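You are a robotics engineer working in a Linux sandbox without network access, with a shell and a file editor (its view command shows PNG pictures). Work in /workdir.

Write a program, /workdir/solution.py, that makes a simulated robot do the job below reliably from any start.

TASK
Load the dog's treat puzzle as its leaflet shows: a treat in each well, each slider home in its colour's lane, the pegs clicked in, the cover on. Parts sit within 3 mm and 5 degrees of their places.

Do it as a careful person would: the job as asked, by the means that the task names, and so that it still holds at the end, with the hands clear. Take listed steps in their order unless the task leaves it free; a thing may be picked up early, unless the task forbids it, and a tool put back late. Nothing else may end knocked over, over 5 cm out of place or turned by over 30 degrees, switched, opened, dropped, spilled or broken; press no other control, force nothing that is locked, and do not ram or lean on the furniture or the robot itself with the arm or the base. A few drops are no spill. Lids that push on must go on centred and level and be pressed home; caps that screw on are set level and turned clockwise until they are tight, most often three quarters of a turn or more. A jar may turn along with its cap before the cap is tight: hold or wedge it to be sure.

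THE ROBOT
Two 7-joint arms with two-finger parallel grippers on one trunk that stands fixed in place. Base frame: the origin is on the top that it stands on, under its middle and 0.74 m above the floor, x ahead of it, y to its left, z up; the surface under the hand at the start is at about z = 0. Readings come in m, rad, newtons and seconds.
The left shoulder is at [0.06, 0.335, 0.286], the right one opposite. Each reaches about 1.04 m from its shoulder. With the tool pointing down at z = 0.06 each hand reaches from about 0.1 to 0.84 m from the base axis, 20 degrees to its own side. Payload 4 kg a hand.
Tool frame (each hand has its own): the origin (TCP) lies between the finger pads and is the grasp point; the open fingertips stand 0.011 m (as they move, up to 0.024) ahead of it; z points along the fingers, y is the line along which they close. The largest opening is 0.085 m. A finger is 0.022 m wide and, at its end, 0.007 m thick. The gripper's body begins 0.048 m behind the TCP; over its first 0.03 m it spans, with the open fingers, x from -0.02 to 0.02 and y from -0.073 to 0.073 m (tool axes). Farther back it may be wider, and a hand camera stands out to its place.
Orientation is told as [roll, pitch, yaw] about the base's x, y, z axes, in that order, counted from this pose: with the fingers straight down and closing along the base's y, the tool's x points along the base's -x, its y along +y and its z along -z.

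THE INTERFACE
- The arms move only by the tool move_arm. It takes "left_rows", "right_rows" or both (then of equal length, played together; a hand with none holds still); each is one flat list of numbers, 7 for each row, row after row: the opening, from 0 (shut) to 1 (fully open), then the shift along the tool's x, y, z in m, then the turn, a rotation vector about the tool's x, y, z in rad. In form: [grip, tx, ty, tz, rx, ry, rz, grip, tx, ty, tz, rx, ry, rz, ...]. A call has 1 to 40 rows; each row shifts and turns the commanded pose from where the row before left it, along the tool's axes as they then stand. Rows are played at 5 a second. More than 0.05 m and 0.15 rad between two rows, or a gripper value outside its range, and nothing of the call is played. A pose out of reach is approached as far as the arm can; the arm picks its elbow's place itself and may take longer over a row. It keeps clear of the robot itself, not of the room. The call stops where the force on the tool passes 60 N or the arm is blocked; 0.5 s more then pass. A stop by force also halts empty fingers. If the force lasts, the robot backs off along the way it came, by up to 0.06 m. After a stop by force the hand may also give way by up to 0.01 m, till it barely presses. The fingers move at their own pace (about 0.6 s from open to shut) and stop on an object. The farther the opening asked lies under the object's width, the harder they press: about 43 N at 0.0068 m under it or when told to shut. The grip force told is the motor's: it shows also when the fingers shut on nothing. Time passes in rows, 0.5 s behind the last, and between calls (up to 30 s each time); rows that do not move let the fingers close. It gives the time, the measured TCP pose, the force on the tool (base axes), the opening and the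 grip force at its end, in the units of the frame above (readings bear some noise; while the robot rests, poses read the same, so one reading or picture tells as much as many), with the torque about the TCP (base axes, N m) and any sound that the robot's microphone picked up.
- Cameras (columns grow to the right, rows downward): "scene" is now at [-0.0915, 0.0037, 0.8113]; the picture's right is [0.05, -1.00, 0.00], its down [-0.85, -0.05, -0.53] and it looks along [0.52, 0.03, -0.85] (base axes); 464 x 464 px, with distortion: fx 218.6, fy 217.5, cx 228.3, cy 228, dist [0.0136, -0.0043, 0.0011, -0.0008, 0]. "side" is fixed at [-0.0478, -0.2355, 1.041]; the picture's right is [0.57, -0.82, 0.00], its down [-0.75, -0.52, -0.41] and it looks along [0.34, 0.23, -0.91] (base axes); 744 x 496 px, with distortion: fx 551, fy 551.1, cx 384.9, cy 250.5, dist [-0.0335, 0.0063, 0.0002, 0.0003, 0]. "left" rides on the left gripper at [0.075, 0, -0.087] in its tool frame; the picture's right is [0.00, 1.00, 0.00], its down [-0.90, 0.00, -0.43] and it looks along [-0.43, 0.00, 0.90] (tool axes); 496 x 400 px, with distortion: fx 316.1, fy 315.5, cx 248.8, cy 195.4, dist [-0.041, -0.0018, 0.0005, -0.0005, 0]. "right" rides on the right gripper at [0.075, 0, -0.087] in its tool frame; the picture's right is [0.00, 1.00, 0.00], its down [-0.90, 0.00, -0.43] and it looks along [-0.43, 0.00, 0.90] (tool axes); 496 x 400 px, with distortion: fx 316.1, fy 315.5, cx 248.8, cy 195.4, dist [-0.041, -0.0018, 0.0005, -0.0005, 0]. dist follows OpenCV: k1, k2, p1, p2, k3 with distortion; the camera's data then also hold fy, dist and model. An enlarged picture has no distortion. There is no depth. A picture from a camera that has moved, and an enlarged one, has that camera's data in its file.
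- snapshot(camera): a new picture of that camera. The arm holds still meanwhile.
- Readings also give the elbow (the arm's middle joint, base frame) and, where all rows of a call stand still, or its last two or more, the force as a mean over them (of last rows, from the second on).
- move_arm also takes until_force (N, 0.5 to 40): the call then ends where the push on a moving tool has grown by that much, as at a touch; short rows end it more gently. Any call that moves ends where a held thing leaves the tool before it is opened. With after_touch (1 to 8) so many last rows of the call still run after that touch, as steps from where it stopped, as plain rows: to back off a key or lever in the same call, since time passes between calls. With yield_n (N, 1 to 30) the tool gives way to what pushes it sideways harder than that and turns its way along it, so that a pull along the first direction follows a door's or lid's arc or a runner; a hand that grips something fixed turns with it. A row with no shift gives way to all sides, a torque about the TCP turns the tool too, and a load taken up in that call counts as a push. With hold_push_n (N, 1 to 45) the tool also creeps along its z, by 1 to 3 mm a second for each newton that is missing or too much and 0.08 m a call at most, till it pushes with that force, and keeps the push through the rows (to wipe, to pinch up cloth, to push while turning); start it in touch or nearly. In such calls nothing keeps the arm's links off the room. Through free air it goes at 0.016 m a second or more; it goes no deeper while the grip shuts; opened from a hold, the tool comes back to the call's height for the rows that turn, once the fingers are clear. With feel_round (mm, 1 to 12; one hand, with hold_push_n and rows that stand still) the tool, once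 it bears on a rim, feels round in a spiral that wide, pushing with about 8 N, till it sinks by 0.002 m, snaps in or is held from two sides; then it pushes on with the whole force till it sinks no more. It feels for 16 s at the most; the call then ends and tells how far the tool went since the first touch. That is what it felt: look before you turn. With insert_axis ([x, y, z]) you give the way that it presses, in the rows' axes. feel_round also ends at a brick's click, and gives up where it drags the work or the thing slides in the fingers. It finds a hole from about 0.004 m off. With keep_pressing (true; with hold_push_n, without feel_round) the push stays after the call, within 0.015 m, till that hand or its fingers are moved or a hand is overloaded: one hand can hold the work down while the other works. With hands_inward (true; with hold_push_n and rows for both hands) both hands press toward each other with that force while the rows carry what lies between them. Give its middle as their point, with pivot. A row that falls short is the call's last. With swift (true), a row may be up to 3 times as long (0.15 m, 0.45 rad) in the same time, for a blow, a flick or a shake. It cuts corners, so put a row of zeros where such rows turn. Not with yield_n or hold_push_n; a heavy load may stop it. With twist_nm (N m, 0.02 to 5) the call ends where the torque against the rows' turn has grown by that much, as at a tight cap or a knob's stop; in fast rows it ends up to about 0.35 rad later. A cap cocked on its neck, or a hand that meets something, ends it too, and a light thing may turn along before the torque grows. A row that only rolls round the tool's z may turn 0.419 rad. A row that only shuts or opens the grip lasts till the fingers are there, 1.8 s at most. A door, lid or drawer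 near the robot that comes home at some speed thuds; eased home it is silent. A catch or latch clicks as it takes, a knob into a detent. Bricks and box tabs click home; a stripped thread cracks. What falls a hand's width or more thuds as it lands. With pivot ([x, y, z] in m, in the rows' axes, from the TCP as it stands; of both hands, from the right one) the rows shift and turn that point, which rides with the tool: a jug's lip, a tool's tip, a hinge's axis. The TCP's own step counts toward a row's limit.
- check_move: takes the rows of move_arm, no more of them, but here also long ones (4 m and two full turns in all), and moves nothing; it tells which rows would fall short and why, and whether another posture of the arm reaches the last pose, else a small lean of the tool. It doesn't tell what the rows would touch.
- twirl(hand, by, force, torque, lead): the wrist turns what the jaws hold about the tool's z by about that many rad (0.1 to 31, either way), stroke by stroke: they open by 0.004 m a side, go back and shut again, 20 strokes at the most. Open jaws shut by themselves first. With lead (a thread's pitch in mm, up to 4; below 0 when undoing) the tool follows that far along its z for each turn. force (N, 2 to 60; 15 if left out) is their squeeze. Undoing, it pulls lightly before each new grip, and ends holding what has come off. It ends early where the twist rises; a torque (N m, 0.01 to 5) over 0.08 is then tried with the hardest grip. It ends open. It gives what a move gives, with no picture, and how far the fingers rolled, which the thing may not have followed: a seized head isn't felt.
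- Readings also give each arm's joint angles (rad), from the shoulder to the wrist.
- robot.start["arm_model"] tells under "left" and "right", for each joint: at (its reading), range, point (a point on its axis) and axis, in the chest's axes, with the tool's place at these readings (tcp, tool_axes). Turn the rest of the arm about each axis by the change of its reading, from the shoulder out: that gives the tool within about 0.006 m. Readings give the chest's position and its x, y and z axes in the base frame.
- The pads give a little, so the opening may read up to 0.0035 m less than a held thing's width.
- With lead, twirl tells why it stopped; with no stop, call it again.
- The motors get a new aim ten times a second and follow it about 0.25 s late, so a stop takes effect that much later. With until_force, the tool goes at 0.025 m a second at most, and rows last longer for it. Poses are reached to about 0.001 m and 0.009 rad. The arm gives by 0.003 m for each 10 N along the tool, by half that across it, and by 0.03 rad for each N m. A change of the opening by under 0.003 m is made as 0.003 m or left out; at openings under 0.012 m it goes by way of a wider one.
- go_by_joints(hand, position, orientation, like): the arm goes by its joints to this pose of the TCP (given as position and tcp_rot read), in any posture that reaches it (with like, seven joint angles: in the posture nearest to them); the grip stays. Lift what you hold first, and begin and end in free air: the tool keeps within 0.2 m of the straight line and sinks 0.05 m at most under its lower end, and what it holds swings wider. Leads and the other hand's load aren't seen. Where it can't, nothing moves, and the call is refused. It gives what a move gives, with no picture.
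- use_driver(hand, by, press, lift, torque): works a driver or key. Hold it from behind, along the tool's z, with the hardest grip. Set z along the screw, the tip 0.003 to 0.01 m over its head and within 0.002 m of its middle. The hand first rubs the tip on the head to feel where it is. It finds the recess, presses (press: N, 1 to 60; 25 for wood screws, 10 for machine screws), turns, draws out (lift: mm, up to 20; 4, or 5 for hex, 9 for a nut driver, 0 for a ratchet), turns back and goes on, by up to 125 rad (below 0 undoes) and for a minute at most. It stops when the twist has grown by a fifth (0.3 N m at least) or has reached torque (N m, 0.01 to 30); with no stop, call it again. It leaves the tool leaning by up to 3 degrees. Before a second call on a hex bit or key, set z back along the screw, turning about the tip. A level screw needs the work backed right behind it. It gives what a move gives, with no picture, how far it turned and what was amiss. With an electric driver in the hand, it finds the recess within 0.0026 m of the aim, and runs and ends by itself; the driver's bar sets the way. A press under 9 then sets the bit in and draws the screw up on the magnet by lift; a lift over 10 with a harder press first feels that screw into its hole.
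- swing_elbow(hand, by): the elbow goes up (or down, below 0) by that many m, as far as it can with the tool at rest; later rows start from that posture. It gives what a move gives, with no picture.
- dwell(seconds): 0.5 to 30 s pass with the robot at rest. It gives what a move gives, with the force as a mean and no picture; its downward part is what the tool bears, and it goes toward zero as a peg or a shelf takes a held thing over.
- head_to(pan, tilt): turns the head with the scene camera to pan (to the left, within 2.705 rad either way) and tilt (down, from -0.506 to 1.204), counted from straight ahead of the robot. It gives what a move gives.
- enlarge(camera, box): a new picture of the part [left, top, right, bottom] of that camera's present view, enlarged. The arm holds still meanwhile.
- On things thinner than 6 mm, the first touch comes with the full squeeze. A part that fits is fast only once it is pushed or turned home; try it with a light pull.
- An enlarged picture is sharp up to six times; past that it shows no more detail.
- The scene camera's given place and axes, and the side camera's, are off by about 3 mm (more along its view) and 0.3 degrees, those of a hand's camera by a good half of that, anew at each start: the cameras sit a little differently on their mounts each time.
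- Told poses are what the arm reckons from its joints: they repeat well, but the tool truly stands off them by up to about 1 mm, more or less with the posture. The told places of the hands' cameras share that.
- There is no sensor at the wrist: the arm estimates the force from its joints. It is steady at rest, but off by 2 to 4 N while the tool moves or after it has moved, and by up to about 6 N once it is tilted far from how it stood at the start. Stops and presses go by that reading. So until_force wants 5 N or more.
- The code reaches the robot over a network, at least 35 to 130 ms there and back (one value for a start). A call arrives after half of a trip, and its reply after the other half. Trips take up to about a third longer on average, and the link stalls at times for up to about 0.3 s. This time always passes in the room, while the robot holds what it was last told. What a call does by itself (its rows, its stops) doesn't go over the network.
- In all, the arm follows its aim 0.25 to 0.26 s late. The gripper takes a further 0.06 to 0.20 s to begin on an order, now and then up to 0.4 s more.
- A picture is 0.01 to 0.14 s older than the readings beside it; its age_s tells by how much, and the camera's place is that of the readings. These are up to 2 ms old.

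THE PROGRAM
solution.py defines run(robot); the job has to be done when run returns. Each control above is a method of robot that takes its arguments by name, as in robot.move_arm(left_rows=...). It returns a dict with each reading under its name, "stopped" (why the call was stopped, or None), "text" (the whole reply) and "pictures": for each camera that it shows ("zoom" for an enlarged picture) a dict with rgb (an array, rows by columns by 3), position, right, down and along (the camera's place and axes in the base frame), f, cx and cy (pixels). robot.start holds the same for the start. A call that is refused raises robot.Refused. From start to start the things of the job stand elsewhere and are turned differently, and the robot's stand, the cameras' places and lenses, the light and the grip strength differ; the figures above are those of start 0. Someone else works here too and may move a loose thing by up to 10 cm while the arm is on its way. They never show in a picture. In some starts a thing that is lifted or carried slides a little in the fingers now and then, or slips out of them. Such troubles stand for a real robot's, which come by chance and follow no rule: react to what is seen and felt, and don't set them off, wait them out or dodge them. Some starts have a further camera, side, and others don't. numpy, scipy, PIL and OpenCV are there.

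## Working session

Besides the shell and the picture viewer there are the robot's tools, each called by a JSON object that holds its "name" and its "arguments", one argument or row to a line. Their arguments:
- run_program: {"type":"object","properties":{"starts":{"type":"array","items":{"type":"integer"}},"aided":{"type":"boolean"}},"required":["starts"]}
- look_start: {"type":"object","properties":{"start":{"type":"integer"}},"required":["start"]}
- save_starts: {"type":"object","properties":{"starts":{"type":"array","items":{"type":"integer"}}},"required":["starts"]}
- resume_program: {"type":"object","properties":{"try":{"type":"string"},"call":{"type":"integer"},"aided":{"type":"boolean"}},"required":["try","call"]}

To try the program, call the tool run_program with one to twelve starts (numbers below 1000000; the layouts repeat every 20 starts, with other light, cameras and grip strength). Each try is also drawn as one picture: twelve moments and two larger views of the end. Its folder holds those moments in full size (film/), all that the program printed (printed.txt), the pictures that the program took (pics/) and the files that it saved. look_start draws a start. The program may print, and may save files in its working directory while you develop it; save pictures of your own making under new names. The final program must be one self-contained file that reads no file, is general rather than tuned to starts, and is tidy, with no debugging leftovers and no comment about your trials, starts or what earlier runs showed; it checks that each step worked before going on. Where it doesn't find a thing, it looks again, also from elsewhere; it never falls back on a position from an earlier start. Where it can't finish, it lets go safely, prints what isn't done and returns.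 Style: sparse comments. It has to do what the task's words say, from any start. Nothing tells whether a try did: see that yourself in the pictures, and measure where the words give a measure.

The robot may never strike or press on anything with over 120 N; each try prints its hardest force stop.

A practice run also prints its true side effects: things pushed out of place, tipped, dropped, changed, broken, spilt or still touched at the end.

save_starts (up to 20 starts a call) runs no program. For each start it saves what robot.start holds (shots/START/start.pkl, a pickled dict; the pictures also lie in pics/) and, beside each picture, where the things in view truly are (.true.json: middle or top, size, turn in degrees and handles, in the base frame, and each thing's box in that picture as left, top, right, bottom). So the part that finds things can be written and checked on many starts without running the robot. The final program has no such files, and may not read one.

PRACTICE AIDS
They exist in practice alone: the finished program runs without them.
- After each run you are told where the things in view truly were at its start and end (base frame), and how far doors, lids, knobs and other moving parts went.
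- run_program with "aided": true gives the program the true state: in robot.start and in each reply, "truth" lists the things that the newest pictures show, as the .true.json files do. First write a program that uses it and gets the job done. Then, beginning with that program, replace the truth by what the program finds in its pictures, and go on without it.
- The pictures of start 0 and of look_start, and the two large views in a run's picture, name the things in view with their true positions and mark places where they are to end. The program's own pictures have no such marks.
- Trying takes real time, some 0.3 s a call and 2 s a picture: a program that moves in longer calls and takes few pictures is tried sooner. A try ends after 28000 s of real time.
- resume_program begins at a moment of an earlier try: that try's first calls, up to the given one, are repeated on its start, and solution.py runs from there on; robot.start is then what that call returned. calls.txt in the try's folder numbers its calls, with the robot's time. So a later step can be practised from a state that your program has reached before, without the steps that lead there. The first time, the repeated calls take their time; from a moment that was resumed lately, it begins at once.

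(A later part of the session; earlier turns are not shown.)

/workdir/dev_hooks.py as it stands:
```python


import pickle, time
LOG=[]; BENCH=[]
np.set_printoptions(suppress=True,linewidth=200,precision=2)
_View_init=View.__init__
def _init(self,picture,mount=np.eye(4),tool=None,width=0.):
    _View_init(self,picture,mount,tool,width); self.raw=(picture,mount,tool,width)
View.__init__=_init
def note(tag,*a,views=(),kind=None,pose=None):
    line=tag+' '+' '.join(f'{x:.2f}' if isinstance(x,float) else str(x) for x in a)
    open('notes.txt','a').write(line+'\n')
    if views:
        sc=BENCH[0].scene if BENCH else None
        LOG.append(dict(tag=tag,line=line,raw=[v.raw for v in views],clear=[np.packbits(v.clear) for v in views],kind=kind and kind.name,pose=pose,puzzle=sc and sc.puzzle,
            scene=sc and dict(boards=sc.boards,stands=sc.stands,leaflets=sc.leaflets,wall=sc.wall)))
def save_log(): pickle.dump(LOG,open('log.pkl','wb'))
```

```bash
cd /workdir; cat $(ls -d runs/* | tail -1)/notes.txt | cut -c1-400
```

```text
calibrate left [396.43  37.94  -0.  ] [0.24 0.37 0.48] 0.80
calibrate right [397.34  36.31   0.  ] [0.32 0.64 3.46] 0.80
survey [('blue slider', [397.0, -334.0, 25.0], 0, np.float64(1.06)), ('cover', [401.0, -155.0, 41.0], 0, np.float64(0.98)), ('peg', [363.0, 334.0, 21.0], 90, np.float64(0.88)), ('peg', [436.0, 347.0, 26.0], 106, np.float64(0.81)), ('peg', [337.0, 391.0, 18.0], 80, np.float64(0.6)), ('treat', [309.0, 321.0, 18.0], 0, np.float64(0.82)), ('treat', [283.0, 411.0, 18.0], 0, np.float64(0.81)), ('treat',
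inspect treat [310.   320.41  18.25] 0.00 0.93
plan 2.15 inf
pregrasp [ 1.45 -1.   -0.44] 0.99
gripped 24.80 [ 0.8  0.1 -0.3] [ 0.16 -0.61  0.38]
hold [-0.89 -0.43  2.81] [ 0.02 -6.1  -0.04] 1.00
seat [-93.   43.5  39. ]
puzzle [-0.25  0.32  0.14] 0.77
hold [-0.1   0.58 -0.4 ] [-0.01 -2.13 -0.06] 1.00
down None [ 0.02 -0.1  -0.57] [0.7 0.  0.4]
well 
inspect treat [283.05 411.49  18.55] 0.00 0.89
plan 4.43 inf
pregrasp [-0.79 -0.04 -0.31] 0.98
gripped 24.40 [ 0.  -0.3  0.9] [-0.72  0.05  0.07]
hold [-1.17 -0.27  3.01] [-0.12 -5.49  0.03] 1.00
seat [-31.   43.5  42. ]
puzzle [-1.32 -0.96 -0.1 ] 0.82
hold [-0.47 -0.14  0.7 ] [ 0.   -2.24 -0.01] 0.99
down None [-0.06 -0.04  0.24] [ 0.5  0.  -0.2]
well 
inspect treat [335.37 247.12  18.36] 0.00 0.97
plan 2.14 inf
pregrasp [ 1.47 -1.14 -0.42] 0.99
gripped 24.40 [1.1 0.1 0.7] [-0.04  0.32  0.25]
hold [-1.54  0.06  2.55] [-0.01 -5.63 -0.02] 1.00
seat [31.  43.5 39. ]
puzzle [ 1.49  0.43 -0.08] 0.80
hold [-0.08 -0.65  0.44] [ 0.12 -3.09 -0.02] 1.00
down None [-0.44 -0.06 -0.41] [ 0.5  0.7 -0.7]
well 
inspect treat [236.42 386.67  18.36] 0.00 0.93
plan 4.53 inf
pregrasp [ 1.71 -0.99 -0.32] 0.99
gripped 25.20 [-0.4 -0.3  1. ] [-0.02 -0.08  0.07]
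hold [-0.01  0.26  1.1 ] [-0.03 -6.11  0.05] 1.00
seat [96.  43.5 42. ]
puzzle [ 0.33  0.35 -0.  ] 0.80
hold [ 0.14  0.16 -0.36] [0.11 0.61 0.07] 0.99
down None [-0.6   0.56 -0.72] [-0.4 -0.2  0. ]
well 
Traceback (most recent call last):
  File "solution.py", line 1262, in run
    part=[p for p in S.loose if p.kind is kind][0]
         ~~~~~~~~~~~~~~~~~~~~~~~~~~~~~~~~~~~~~~^^^
IndexError: list index out of range
 
```

```bash
cd /workdir && ls && wc -l src/*.py && cat mk.sh && cat src/a_core.py src/b_view.py src/c_arm.py
```

```text
__pycache__
all.txt
ba.pkl
ba.py
dev.py
dev_collect.py
dev_hooks.py
dev_t1.py
geo.py
kin0.py
lib0.py
mk.sh
mont.py
mounts.pkl
pics
runs
shape.py
shots
solution.py
src
start0
t1.py
t2.out
t2.py
t3.py
t4.py
   65 src/a_core.py
   73 src/b_view.py
  109 src/c_arm.py
  231 src/d_parts.py
  103 src/e_puzzle.py
  207 src/f_scene.py
  117 src/g_plan.py
  324 src/h_work.py
 1229 total
#!/bin/bash
cd /workdir; cat src/*.py dev_hooks.py $1 > solution.py; python3 -m pyflakes solution.py 2>/dev/null | grep -v redefinition | head; python3 -m py_compile solution.py
"""Loads the dog's treat puzzle: treats, sliders, pegs, cover. Lengths are in mm, angles in degrees."""
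import copy
import itertools

import cv2
import numpy as np
from numpy.linalg import inv, norm
from scipy.ndimage import map_coordinates
from scipy.optimize import least_squares
from scipy.spatial.transform import Rotation


class Retry(Exception):
    """A step did not work; it may be tried again after a fresh look."""


# ---------------------------------------------------------------- frames

def frame(rotation=np.eye(3), origin=(0, 0, 0)):
    rotation, origin = np.asarray(rotation, float), np.asarray(origin, float)
    pose = np.zeros(np.broadcast_shapes(rotation.shape[:-2], origin.shape[:-1]) + (4, 4))
    pose[..., :3, :3], pose[..., :3, 3], pose[..., 3, 3] = rotation, origin, 1
    return pose


def shift(x=0, y=0, z=0):
    return frame(origin=np.stack(np.broadcast_arrays(x, y, z), -1))


def turn(axis, degrees):
    angle = np.radians(degrees)
    i, j = {'x': (1, 2), 'y': (2, 0), 'z': (0, 1)}[axis]
    pose = frame(origin=np.zeros(np.shape(angle) + (3,)))
    pose[..., i, i] = pose[..., j, j] = np.cos(angle)
    pose[..., j, i], pose[..., i, j] = np.sin(angle), -np.sin(angle)
    return pose


def nudge(step):
    """The frame of a shift (mm) and a rotation vector (degrees)."""
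    return frame(Rotation.from_rotvec(np.radians(step[3:6])).as_matrix(), step[:3])


def apply(pose, points):
    return points @ np.swapaxes(pose[..., :3, :3], -1, -2) + pose[..., None, :3, 3]


def origin(pose):
    return pose[..., :3, 3]


def tilt(pose):
    return np.degrees(np.arccos(np.clip(pose[..., 2, 2], -1, 1)))


def grid(*axes):
    return np.array(list(itertools.product(*axes)), float)


def ring(radius, z, count=48):
    angle = np.arange(count) * 2 * np.pi / count
    return np.c_[radius * np.cos(angle), radius * np.sin(angle), np.full(count, float(z))]


DOWN = np.diag([-1., 1., -1., 1.])


# ---------------------------------------------------------------- pictures

class View:
    """A picture with its camera; mount corrects the camera's told place."""

    def __init__(self, picture, mount=np.eye(4), tool=None, width=0.):
        left, _, right = np.linalg.svd(np.array([picture['right'], picture['down'], picture['along']]).T)
        self.told = frame(left @ right, 1000 * np.array(picture['position']))
        self.pose = self.told @ mount
        self.focal = np.array([picture['f'], picture.get('fy', picture['f'])])
        self.centre = np.array([picture['cx'], picture['cy']])
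        self.lens = np.array(picture.get('dist', np.zeros(5)), float)
        self.rgb = cv2.GaussianBlur(np.asarray(picture['rgb'], np.float32), (0, 0), 0.8)
        red, green, blue = np.moveaxis(np.log(self.rgb + 4), -1, 0)
        self.redness, self.warmth = red - green, green - blue
        self.hue, self.saturation, _ = np.moveaxis(cv2.cvtColor(self.rgb / 255, cv2.COLOR_RGB2HSV), -1, 0)
        self.clear = np.ones(self.rgb.shape[:2], np.uint8)
        if tool is not None:
            for piece in finger_pieces(width):
                self.hide(apply(tool, piece))

    def project(self, points):
        local = (points - origin(self.pose)) @ self.pose[:3, :3]
        x, y = np.moveaxis(local[..., :2] / np.maximum(local[..., 2:], 1), -1, 0)
        k1, k2, p1, p2, k3 = self.lens
        r = np.minimum(x * x + y * y, 2)
        gain = 1 + r * (k1 + r * (k2 + r * k3)) + 2 * (p1 * y + p2 * x)
        return np.stack([x * gain + p2 * r, y * gain + p1 * r], -1) * self.focal + self.centre

    def rays(self, pixels):
        flat = cv2.undistortPoints((np.reshape(pixels, (-1, 1, 2)) - self.centre) / self.focal, np.eye(3), self.lens)
        rays = np.c_[flat[:, 0], np.ones(len(flat))] @ self.pose[:3, :3].T
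        return rays / norm(rays, axis=1, keepdims=True)

    def locate(self, pixels, height):
        rays = self.rays(pixels)
        return origin(self.pose) + rays * ((height - self.pose[2, 3]) / rays[:, 2:])

    def scale(self, point):
        """Pixels per mm at that point."""
        return self.focal[0] / ((point - origin(self.pose)) @ self.pose[:3, 2])

    def silhouette(self, *pieces):
        mask = np.zeros_like(self.clear)
        for piece in pieces:
            hull = cv2.convexHull(np.clip(16 * self.project(piece), -1e5, 1e5).astype(np.int32))
            cv2.fillConvexPoly(mask, hull, 1, shift=4)
        return mask

    def hide(self, piece):
        self.clear[self.silhouette(piece) > 0] = 0

    def sample(self, image, pixels, order=1):
        where = [pixels[..., 1], pixels[..., 0]]
        if image.ndim == 2:
            return map_coordinates(image, where, order=order)
        return np.stack([map_coordinates(image[..., k], where, order=order) for k in range(image.shape[2])], -1)

    def sees(self, pixels):
        return self.sample(self.clear, pixels, 0) > 0


def finger_pieces(width):
    tip, pieces = fingertip(width), []
    for side in (-1, 1):
        inner = width / 2 - 1
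        pad = grid((-12.5, 12.5), (inner, inner + 11), (tip + 1.5, tip - 40))
        back = grid((-13, 13), (inner + 5, inner + 16), (tip - 5, tip - 40))
        link = grid((-21, 21), (inner, inner + 34), (tip - 42, -62))
        pieces += [piece * [1, side, 1] for piece in (pad, back, np.r_[link, back[back[:, 2] < tip - 30]])]
    return pieces


# ---------------------------------------------------------------- arms

UPPER_ARM, FOREARM, HAND = 420.8, 314.4, 309.5
JOINT_LOW = np.array([-120, -120, -170, 10, -160, -110, -158])
JOINT_HIGH = np.array([120, 120, 170, 142, 160, 110, 158])
FULL_OPENING = 85.


def fingertip(width):
    """How far the fingertips stand ahead of the TCP."""
    return np.sqrt(57 ** 2 - (width / 2 - 6) ** 2) - 32.7


class Arm:
    def __init__(self, robot, name):
        self.robot, self.name = robot, name
        self.side = 1 if name == 'left' else -1
        self.shoulder = 1000 * np.array(robot.start['chest position']) + [60, 330 * self.side, 0]
        self.signs = np.array([-self.side, 1, self.side, 1, self.side, 1, self.side])
        self.opening = FULL_OPENING
        self.mount = np.eye(4)
        self.read(robot.start)
        self.camera = View(robot.start['pictures'][name])
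        self.camera.pose = inv(self.pose) @ self.camera.told

    def read(self, reply):
        def get(key):
            return np.array(reply[f'{self.name}_{key}'])
        self.pose = frame(Rotation.from_euler('xyz', get('tcp_rot')).as_matrix(), 1000 * get('position')) @ DOWN
        self.joints = np.degrees(get('joint angles'))
        self.width, self.force = 1000 * get('width'), get('ft_force')
        return reply

    def forward(self, joints):
        """The elbow, the wrist and the tool's pose."""
        q = np.moveaxis(joints * self.signs, -1, 0)
        elbow = frame(origin=self.shoulder) @ turn('z', q[0]) @ turn('y', q[1]) @ shift(z=UPPER_ARM)
        wrist = elbow @ turn('z', q[2]) @ turn('y', q[3]) @ shift(z=FOREARM)
        tool = wrist @ turn('z', q[4]) @ turn('y', q[5]) @ turn('z', q[6] + 180) @ shift(z=HAND)
        return origin(elbow), origin(wrist), tool

    def inverse(self, pose, near=None):
        """Joints with the elbow up that reach the pose; NaN where there are none."""
        x, y, z = np.moveaxis(origin(pose @ shift(z=-HAND)) - self.shoulder, -1, 0)
        reach = np.sqrt(x * x + y * y + z * z)
        bend = np.arccos(np.clip((reach ** 2 - UPPER_ARM ** 2 - FOREARM ** 2) / (2 * UPPER_ARM * FOREARM), -1, 1))
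        lift = np.arccos(z / reach) - np.arctan2(FOREARM * np.sin(bend), UPPER_ARM + FOREARM * np.cos(bend))
        swing = np.arctan2(y, x)
        m = turn('y', -np.degrees(lift + bend)) @ turn('z', -np.degrees(swing)) @ pose
        first = np.degrees(np.stack([swing, lift, 0 * x, bend, np.arctan2(m[..., 1, 2], m[..., 0, 2]),
                                     np.arccos(np.clip(m[..., 2, 2], -1, 1)),
                                     np.arctan2(-m[..., 2, 1], m[..., 2, 0])], -1))
        both = np.stack([first, first * [1, 1, 1, 1, 1, -1, 1] + [0, 0, 0, 0, 180, 0, 180]]) * self.signs
        both = (both + 180) % 360 - 180
        cost = norm(both - (self.joints if near is None else near), axis=-1) + np.abs(both[..., 4])
        cost[((both < JOINT_LOW) | (both > JOINT_HIGH)).any(-1)] = np.inf
        best = np.where((cost[0] <= cost[1])[..., None], both[0], both[1])
        return np.where(np.isfinite(cost.min(0))[..., None], best, np.nan)

    def swing(self, joints, pose):
        try:
            reply = self.read(self.robot.go_by_joints(
                hand=self.name, position=(origin(pose) / 1000).tolist(), like=np.radians(joints).tolist(),
                orientation=Rotation.from_matrix((pose @ DOWN)[:3, :3]).as_euler('xyz').tolist()))
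        except self.robot.Refused as refusal:
            raise Retry(f'the {self.name} arm cannot go there: {refusal}')
        return reply

    def play(self, rows, **options):
        rows = [float(v) for row in rows for v in (self.opening / FULL_OPENING, *row)]
        return self.read(self.robot.move_arm(**{f'{self.name}_rows': rows}, **options))

    def line(self, goal, speed=80, **options):
        """A straight move at so many mm a second."""
        step = inv(self.pose) @ goal
        spin = Rotation.from_matrix(step[:3, :3]).as_rotvec()
        count = int(np.clip(np.ceil(max(norm(origin(step)) * 5 / speed, norm(spin) / 0.08)), 1, 38))
        shifts = Rotation.from_rotvec(np.outer(np.arange(count), -spin / count)).apply(origin(step) / count / 1000)
        return self.play([(*s, *spin / count) for s in shifts], **options)

    def grip(self, opening):
        self.opening = float(np.clip(opening, 0, FULL_OPENING))
        self.play(np.zeros((3, 6)))

    def reach(self, goal, speed=60):
        """A straight move that ends precisely."""
        for _ in range(3):
            reply = self.line(goal, speed)
            if reply['stopped']:
                raise Retry(reply['stopped'])
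            if norm(origin(self.pose - goal)) < 0.3:
                break
        if norm(origin(self.pose - goal)) > 2.5:
            raise Retry(f'the {self.name} hand falls short')

    def look(self, point=None, half=50):
        """A picture from the hand: all of it, or enlarged to so many mm about a point."""
        if point is None:
            picture = self.robot.snapshot(camera=self.name)['pictures'][self.name]
        else:
            local = apply(inv(self.pose), np.array([point]))[0]
            size = np.array(self.camera.clear.shape[::-1])
            extent = size / 2 * np.clip(2 * half * self.camera.scale(local) / size[1], 1 / 6, 0.98)
            middle = np.clip(self.camera.project(local), extent, size - extent)
            box = np.r_[np.ceil(middle - extent), np.floor(middle + extent)].astype(int).tolist()
            picture = self.robot.enlarge(camera=self.name, box=box)['pictures']['zoom']
        return View(picture, self.mount, self.pose, self.width)
```

```bash
cd /workdir && cat src/d_parts.py src/e_puzzle.py
```

```text
# ---------------------------------------------------------------- parts and how they are seen

def lathe(*profile):
    return np.vstack([ring(radius, z) for radius, z in profile])


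def block(half, centre=(0, 0, 0), bevel=0.):
    corners = grid(*[(-1, 1)] * 3)
    return np.vstack([corners * (np.array(half) - bevel * (1 - keep)) for keep in np.eye(3)]) + centre


class Kind:
    """A part's convex pieces, about its middle and with z up as it sits in the puzzle."""

    def __init__(self, name, pieces, spot, grip_radius):
        self.name, self.pieces, self.spot, self.grip_radius = name, pieces, spot, grip_radius
        self.points = np.vstack(pieces)
        self.top = self.points[:, 2].max()
        self.radius = norm(self.points, axis=1).max()


TREAT = Kind('treat', [lathe((10.7, -8), (13, -6), (13, 6), (10.7, 8))], 7, 13)
PEG = Kind('peg', [lathe((10, -10), (11, -9), (11, 20), (7, 24)), lathe((3.8, -24), (5, -22.8), (5, -10))], 8, 11)
COVER = Kind('cover', [lathe((23.3, -24.5), (23.3, -3), (21.5, 1), (8, 6.5)), lathe((8, 6.5), (8, 22.5), (6, 24.5))], 16, 8)
SLIDERS = [Kind(f'{colour} slider', [block((22.5, 28, 3.5), (0, 0, -11.5), 1), lathe((9, -8), (9, 13), (7, 15))], 18, 9)
           for colour in ('red', 'yellow', 'blue')]
RED, YELLOW, BLUE = SLIDERS


def hue_near(view, hue, within):
    return 4 - 4 * np.abs((view.hue - hue + 180) % 360 - 180) / within


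def cues(view, kind):
    """Two scores per pixel, positive where it may be of that kind. The first is judged against the surroundings."""
    if kind is TREAT:
        return (view.redness - 0.35) / 0.07, hue_near(view, 32, 13)
    if kind is YELLOW:
        return (view.hue - 32) / 3.5, np.minimum(hue_near(view, 40, 18), (view.saturation - 0.35) / 0.08)
    if kind is PEG:
        return (view.redness + 0.01) / 0.06, np.minimum((0.41 - view.saturation) / 0.06, (view.rgb[..., 0] - 40) / 15)
    hue, within, least = {RED: (0, 19, 0.12), BLUE: (213, 24, 0.15), COVER: (298, 44, 0.12)}[kind]
    return np.full_like(view.hue, 2), np.minimum(hue_near(view, hue, within), (view.saturation - least) / 0.08)


def tint(view, kind):
    lead, gate = cues(view, kind)
    return np.where((gate > 0) & (view.clear > 0), lead.clip(-2, 6), -2).astype(np.float32)


def disc(radius):
    return cv2.getStructuringElement(cv2.MORPH_ELLIPSE, (2 * int(radius) + 1,) * 2)


def spots(score, scale, kind):
    """How well a patch of the kind's size stands out from what is around it."""
    soft = cv2.GaussianBlur(score.astype(np.float32), (0, 0), 1.5 * scale)
    inner = cv2.erode(soft, disc(0.7 * kind.spot * scale))
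    outer = np.sort([cv2.warpAffine(soft, np.c_[np.eye(2), step], soft.shape[::-1], borderValue=-2)
                     for step in ring((kind.radius + 5) * scale, 0, 12)[:, :2]], 0)
    return np.minimum(inner, inner - outer[-3])


def segment(view, kind, near, within):
    """The likeness (-1 to 1) of each pixel to the part that shows nearest to a point, and its blob."""
    scale = view.scale(near)
    shrink = min(1, 1 / scale)
    standing = spots(cv2.resize(tint(view, kind), None, fx=shrink, fy=shrink, interpolation=cv2.INTER_AREA), scale * shrink, kind)
    pixels = np.dstack(np.indices(standing.shape)[::-1]).reshape(-1, 2) / shrink
    off = norm(pixels - view.project(near), axis=1) / scale / within
    peak = np.argmax(np.minimum(standing.ravel(), 1.5) - 0.5 * off - 9 * (off > 1))
    core = pixels[norm(pixels - pixels[peak], axis=1) < kind.spot * scale]
    lead, gate = cues(view, kind)
    likeness = np.minimum(lead - max(0, np.median(view.sample(lead, core, 0)) - 1.2), gate).clip(-1, 1)
    likeness[view.clear == 0] = -1
    solid = cv2.morphologyEx((likeness > 0).astype(np.uint8), cv2.MORPH_OPEN, disc(max(1, 2 * scale)))
    solid &= cv2.circle(np.zeros_like(solid), tuple(pixels[peak].astype(int)), int(1.6 * kind.radius * scale), 1, -1)
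    labels = cv2.connectedComponents(solid)[1]
    votes = np.bincount(view.sample(labels, core, 0), minlength=2)[1:]
    if standing.flat[peak] < 0.1 or not votes.any():
        raise Retry(f'no {kind.name} is seen there')
    return likeness, labels == 1 + votes.argmax()


def outline(view, kind, pose, spacing=1.5):
    """Points of the part's outlines in its own frame, their normals in the picture, and which face the background."""
    placed = [apply(pose, piece) for piece in kind.pieces]
    pixels = [view.project(piece).astype(np.float32) for piece in placed]
    hulls = [cv2.convexHull(piece, returnPoints=False)[:, 0] for piece in pixels]
    depths = [norm(piece.mean(0) - origin(view.pose)) for piece in placed]
    step, found = spacing * view.scale(origin(pose)), []
    for k, hull in enumerate(hulls):
        loop = np.r_[hull, hull[0]]
        sides = np.diff(pixels[k][loop], axis=0)
        length = np.r_[0, np.cumsum(norm(sides, axis=1))]
        marks = np.arange(step / 2, length[-1], step)
        points = np.c_[tuple(np.interp(marks, length, column) for column in kind.pieces[k][loop].T)]
        normals = sides[np.searchsorted(length, marks) - 1] @ [[0, -1], [1, 0]]
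        outer, shown = np.ones((2, len(marks)), bool)
        for j in set(range(len(hulls))) - {k}:
            outer = np.array([cv2.pointPolygonTest(pixels[j][hulls[j]], tuple(p), True) < -1
                              for p in view.project(apply(pose, points))])
            shown = outer | (depths[k] < depths[j] and kind is not PEG)
        found.append((points[shown], (normals / norm(normals, axis=1, keepdims=True))[shown], outer[shown]))
    return [np.concatenate(column) for column in zip(*found)]


def snap_to_edges(view, pixels, normals, reach, likeness=None, outer=1):
    """The best edge along each normal, how strong it is, and whether that stretch is in sight."""
    offsets = np.arange(-np.ceil(reach) - 2, np.ceil(reach) + 2.1, 0.5)
    lines = pixels[:, None] + offsets[:, None] * normals[:, None]
    colour = view.sample(view.rgb, lines)
    change = norm((colour[:, 6:-2] - colour[:, 2:-6]) / (colour.mean(1, keepdims=True) + 10), axis=-1)
    strength = change / (change + 0.15)
    if likeness is not None:
        like = view.sample(likeness, lines)
        strength += np.reshape(outer, (-1, 1)) * np.clip(like[:, :-8] - like[:, 8:], -0.3, 1) * (0.3 + 0.7 * strength)
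    offsets = offsets[4:-4]
    best = np.argmax(strength * (1 - 0.25 * (offsets / offsets[-1]) ** 2), 1)
    rows, inner = np.arange(len(best)), np.clip(best, 1, len(offsets) - 2)
    before, at, after = (strength[rows, inner + k] for k in (-1, 0, 1))
    fine = np.clip((after - before) / np.maximum(2 * at - before - after, 1e-6) / 4, -0.25, 0.25)
    return pixels + (offsets[best] + fine)[:, None] * normals, strength[rows, best] * (best == inner), view.sees(lines).all(1)


def robust_solve(misfit, start, weights, tolerance):
    """Gauss-Newton with Cauchy weights, and a unit prior about zero on each unknown."""
    x, eye = np.array(start, float), np.eye(len(start))
    slope = (np.stack([misfit(x + 1e-3 * e) for e in eye], 1) - misfit(x)[:, None]) / 1e-3
    for _ in range(4):
        error = misfit(x)
        weighted = slope.T * weights / (tolerance ** 2 + error ** 2)
        x -= np.linalg.solve(weighted @ slope + eye, weighted @ error + x)
    return x


def fit_part(kind, views, likenesses, guess, slack, axes=np.eye(4), reaches=(7, 5, 3.5, 2.5, 1.5, 1)):
    """Moves the guess, by about slack along and about the axes, until its outlines lie on edges."""
    pivot = frame(axes[:3, :3], origin(guess))

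    def posed(x):
        return pivot @ nudge(x * slack) @ inv(pivot) @ guess

    def misfit(x):
        pose = posed(x)
        return np.concatenate([np.sum((view.project(apply(pose, points)) - edges) * normals, 1) / scale
                               for view, scale, points, normals, edges, *_ in seen])

    x = np.zeros(6)
    for reach in reaches:
        pose, seen = posed(x), []
        for view, likeness in zip(views, likenesses):
            points, normals, outer = outline(view, kind, pose)
            scale = view.scale(origin(pose))
            edges, strength, ok = snap_to_edges(view, view.project(apply(pose, points)), normals, reach * scale, likeness, outer)
            seen.append((view, scale, points[ok], normals[ok], edges[ok], outer[ok], strength[ok]))
        weights = np.concatenate([entry[-1] for entry in seen]).clip(0, 1)
        if len(weights) < 10:
            return guess, 0.
        x = robust_solve(misfit, x, weights, max(0.3, reach / 3))
    outer = np.concatenate([entry[-2] for entry in seen])
    return posed(x), float(np.sum(np.where(outer, 1, 0.5) * weights / (1 + (misfit(x) / 0.5) ** 4)) / max(outer.sum(), 10))


def triangulate(views, pixels, near):
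    """The point nearest to the rays through these pixels, drawn slightly towards near."""
    left, right = 1e-3 * np.eye(3), 1e-3 * np.array(near, float)
    for view, pixel in zip(views, pixels):
        ray = view.rays(pixel)[0]
        across = np.eye(3) - np.outer(ray, ray)
        left, right = left + across, right + across @ origin(view.pose)
    return np.linalg.solve(left, right)


def attitudes(kind):
    """Groups of ways that the part may lie, each about the middle of its silhouette."""
    if kind in SLIDERS:
        groups = [grid(range(0, 180, 15), (0,), (0,)), grid(range(0, 360, 15), (18,), (0,)),
                  grid(range(0, 360, 15), (18,), (90,)), grid(range(0, 360, 15), (140,), (0, 90))]
    else:
        leans = {TREAT: (25, 45, 68, 90), PEG: (90, 115, 70), COVER: (20, 90)}[kind]
        groups = [np.zeros((1, 3))] + [grid(range(0, 360, 12 if kind is PEG else 24), (lean,), (0,)) for lean in leans]
        groups += [grid((0,), (180,), (0,))] * (kind is PEG)
    anchor = {TREAT: 0, PEG: -4, COVER: 3}.get(kind, 9)
    return [turn('z', g[:, 0]) @ turn('y', g[:, 1]) @ turn('z', g[:, 2]) @ shift(z=anchor) for g in groups]


def overlap(kind, views, blobs, pose):
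    shapes = [view.silhouette(*(apply(pose, piece) for piece in kind.pieces)) & view.clear for view in views]
    return np.mean([np.count_nonzero(shape & blob) / np.count_nonzero(shape | blob) for shape, blob in zip(shapes, blobs)])


def find_pose(kind, views, near, doubt, within=25, effort=4):
    """The pose of a loose part that the pictures show near a point, and the quality of the fit (0 to 1)."""
    usable = []
    for view in views:
        try:
            usable.append((view, *segment(view, kind, near, within)))
        except Retry:
            pass
    if len(usable) < min(2, len(views)) or not usable:
        raise Retry(f'no {kind.name} is seen there')
    views, likenesses, blobs = zip(*usable)
    centre = shift(*triangulate(views, [np.argwhere(blob).mean(0)[::-1] for blob in blobs], near))
    if len(views) == 1:
        centre = shift(*views[0].locate(views[0].project(origin(centre)), near[2])[0])
    fits = []

    def attempt(guess, level):
        slack = np.array([8, 8, 8 if len(views) > 1 else 2, 20 * (not level), 20 * (not level), 20])
        pose, edges = fit_part(kind, views, likenesses, guess, slack)
        fits.append((0.6 * edges + 0.4 * overlap(kind, views, blobs, pose) + 0.05 * level - doubt(kind, pose), pose))

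    ranked = [sorted(((overlap(kind, views, blobs, pose), k, pose) for pose in centre @ group), key=lambda entry: -entry[0])
              for k, group in enumerate(attitudes(kind))]
    starts = sorted((entry for group in ranked for entry in group[:3]), key=lambda entry: -entry[0])
    attempt(ranked[0][0][2], True)
    for _, k, guess in starts[:2 + 2 * effort]:
        attempt(guess, k == 0)
    random = np.random.default_rng(0)
    for _ in range(10 * effort):
        quality, best = max(fits, key=lambda fit: fit[0])
        if quality > 0.88:
            break
        k = random.integers(len(ranked) - 1)
        guess = ranked[k][random.integers(len(ranked[k]))][2]
        attempt(frame(guess[:3, :3], origin(guess if random.random() < 0.5 else best) + random.normal(0, 3, 3) * [1, 1, 0]), k == 0)
    quality, pose = max(fits, key=lambda fit: fit[0])
    return pose, quality


# ---------------------------------------------------------------- the puzzle, in its own frame

LANES = (-93., -31., 31.)
DOT_Y, HOLE_Y, WELL_Y, LIP_Y, END_Y = -54.5, 0.5, 43.5, -22.5, 72.5
WELL_FLOOR, LANE_FLOOR, PUZZLE_TOP = 8., 26., 38.
WELLS = [(x, WELL_Y) for x in (*LANES, 96.)]


def puzzle_height(x, y):
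    off_lane = np.min([np.abs(x - lane) for lane in LANES], 0)
    sunk = (off_lane < np.where(y < LIP_Y, 23, 18)) & (y < END_Y) | (np.hypot(x - WELLS[3][0], y - WELL_Y) < 24)
    height = np.where(sunk, LANE_FLOOR, PUZZLE_TOP)
    height[np.min([np.hypot(x - well, y - WELL_Y) for well, _ in WELLS], 0) < 16] = WELL_FLOOR
    return height * ((np.abs(x) < 130) & (np.abs(y) < 87.5))


def puzzle_edges():
    """Points on the puzzle's edges, their directions, and which lie on circles."""
    circles = [(WELLS[3][0], WELL_Y, PUZZLE_TOP, 24)] + [(x, y, LANE_FLOOR, 16.1) for x, y in WELLS]
    lines = [(-128, 87.5, 128, 87.5), (-130, -85, -130, 85), (130, -85, 130, 85), (56, -87.5, 128, -87.5)]
    for x in LANES:
        circles += [(x, DOT_Y, LANE_FLOOR, 13.5), (x, HOLE_Y, LANE_FLOOR, 5)]
        lines += [(x - 16, END_Y, x + 16, END_Y)]
        for side in (-1, 1):
            lines += [(x + 17.9 * side, LIP_Y, x + 17.9 * side, END_Y), (x + 22.9 * side, -86, x + 22.9 * side, LIP_Y)]
    edges = []
    for x, y, z, radius in circles:
        edges += [(p + [x, y, z], np.cross(p, [0, 0, 1]) / radius, True) for p in ring(radius, 0, 20 + int(radius))]
    for x0, y0, x1, y1 in lines:
        start, span = np.array([x0, y0, PUZZLE_TOP]), np.array([x1 - x0, y1 - y0, 0])
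        edges += [(start + span * s / norm(span), span / norm(span), False) for s in np.arange(3, norm(span) - 2, 6)]
    return [np.array(column) for column in zip(*edges)]


EDGE_POINTS, EDGE_WAYS, EDGE_ROUND = puzzle_edges()


def match_puzzle(view, pose, reach):
    """Puzzle edges in sight, and the picture's edges that go with them."""
    eye = apply(inv(pose), origin(view.pose)[None])[0]
    rim = EDGE_POINTS + (eye - EDGE_POINTS) * (PUZZLE_TOP - EDGE_POINTS[:, 2:]) / (eye[2] - EDGE_POINTS[:, 2:])
    in_sight = np.all([puzzle_height(*(rim + step)[:, :2].T) < PUZZLE_TOP for step in ring(1.5, 0, 4)], 0)
    use = (in_sight | (EDGE_POINTS[:, 2] == PUZZLE_TOP)) & (EDGE_ROUND | (reach < 1.5))
    points = EDGE_POINTS[use]
    pixels = view.project(apply(pose, points))
    normals = (view.project(apply(pose, points + EDGE_WAYS[use])) - pixels) @ [[0, -1], [1, 0]]
    normals /= norm(normals, axis=1, keepdims=True) + 1e-9
    scale = np.median(view.scale(apply(pose, points)))
    edges, strength, ok = snap_to_edges(view, pixels, normals, reach * scale)
    return points[ok], normals[ok] / scale, edges[ok], strength[ok]


def fit_puzzle(views, guess, slack=(6, 6, 1, 0, 0, 3), mount_slack=np.zeros(6), reaches=(6, 4, 3, 2, 1.2, 1, 0.8)):
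    """The puzzle's pose, a correction to the camera's mount, and the quality of the fit."""
    def unpack(x):
        moved, mount = [copy.copy(view) for view in views], nudge(x[6:] * mount_slack)
        for view in moved:
            view.pose = view.pose @ mount
        return moved, guess @ nudge(x[:6] * slack), mount

    def misfit(x):
        moved, pose, _ = unpack(x)
        return np.concatenate([np.sum((view.project(apply(pose, points)) - edges) * normals, 1)
                               for view, (points, normals, edges, _) in zip(moved, seen)])

    x = np.zeros(12)
    for reach in reaches:
        moved, pose, _ = unpack(x)
        seen = [match_puzzle(view, pose, reach) for view in moved]
        weights = np.concatenate([entry[-1] for entry in seen])
        if len(weights) < 40:
            return guess, np.eye(4), 0.
        x = robust_solve(misfit, x, weights / 20, max(0.3, reach / 3))
    return (*unpack(x)[1:], float(np.mean(weights / (1 + (misfit(x) / 0.5) ** 4))))


def find_puzzle(views):
    """Tries each pair of a red and a blue patch that lie two lanes apart."""
    def dots(kind):
        found = []
        for view in views:
            _, _, stats, centres = cv2.connectedComponentsWithStats((tint(view, kind) > 0).astype(np.uint8))
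            for area, centre in zip(stats[1:, cv2.CC_STAT_AREA], centres[1:]):
                point = view.locate(centre, LANE_FLOOR)[0]
                if 150 < area / view.scale(point) ** 2 < 800:
                    found.append(point)
        return found

    tried, fits = [], []
    for red, blue in itertools.product(dots(RED), dots(BLUE)):
        if abs(norm(blue - red) - (LANES[2] - LANES[0])) < 9:
            heading = np.degrees(np.arctan2(*(blue - red)[1::-1]))
            guess = shift(*(red + blue) / 2) @ turn('z', heading) @ shift(-LANES[1], -DOT_Y, -LANE_FLOOR)
            if all(norm(origin(guess) - other) > 4 for other in tried):
                tried.append(origin(guess))
                view = min(views, key=lambda view: norm(view.project(origin(guess)) - view.centre + [0, 60]))
                fits.append(fit_puzzle([view], guess))
    pose, _, quality = max(fits, key=lambda fit: fit[2], default=(None, None, 0))
    if quality < 0.25:
        raise Retry('the puzzle is not seen')
    return pose
```

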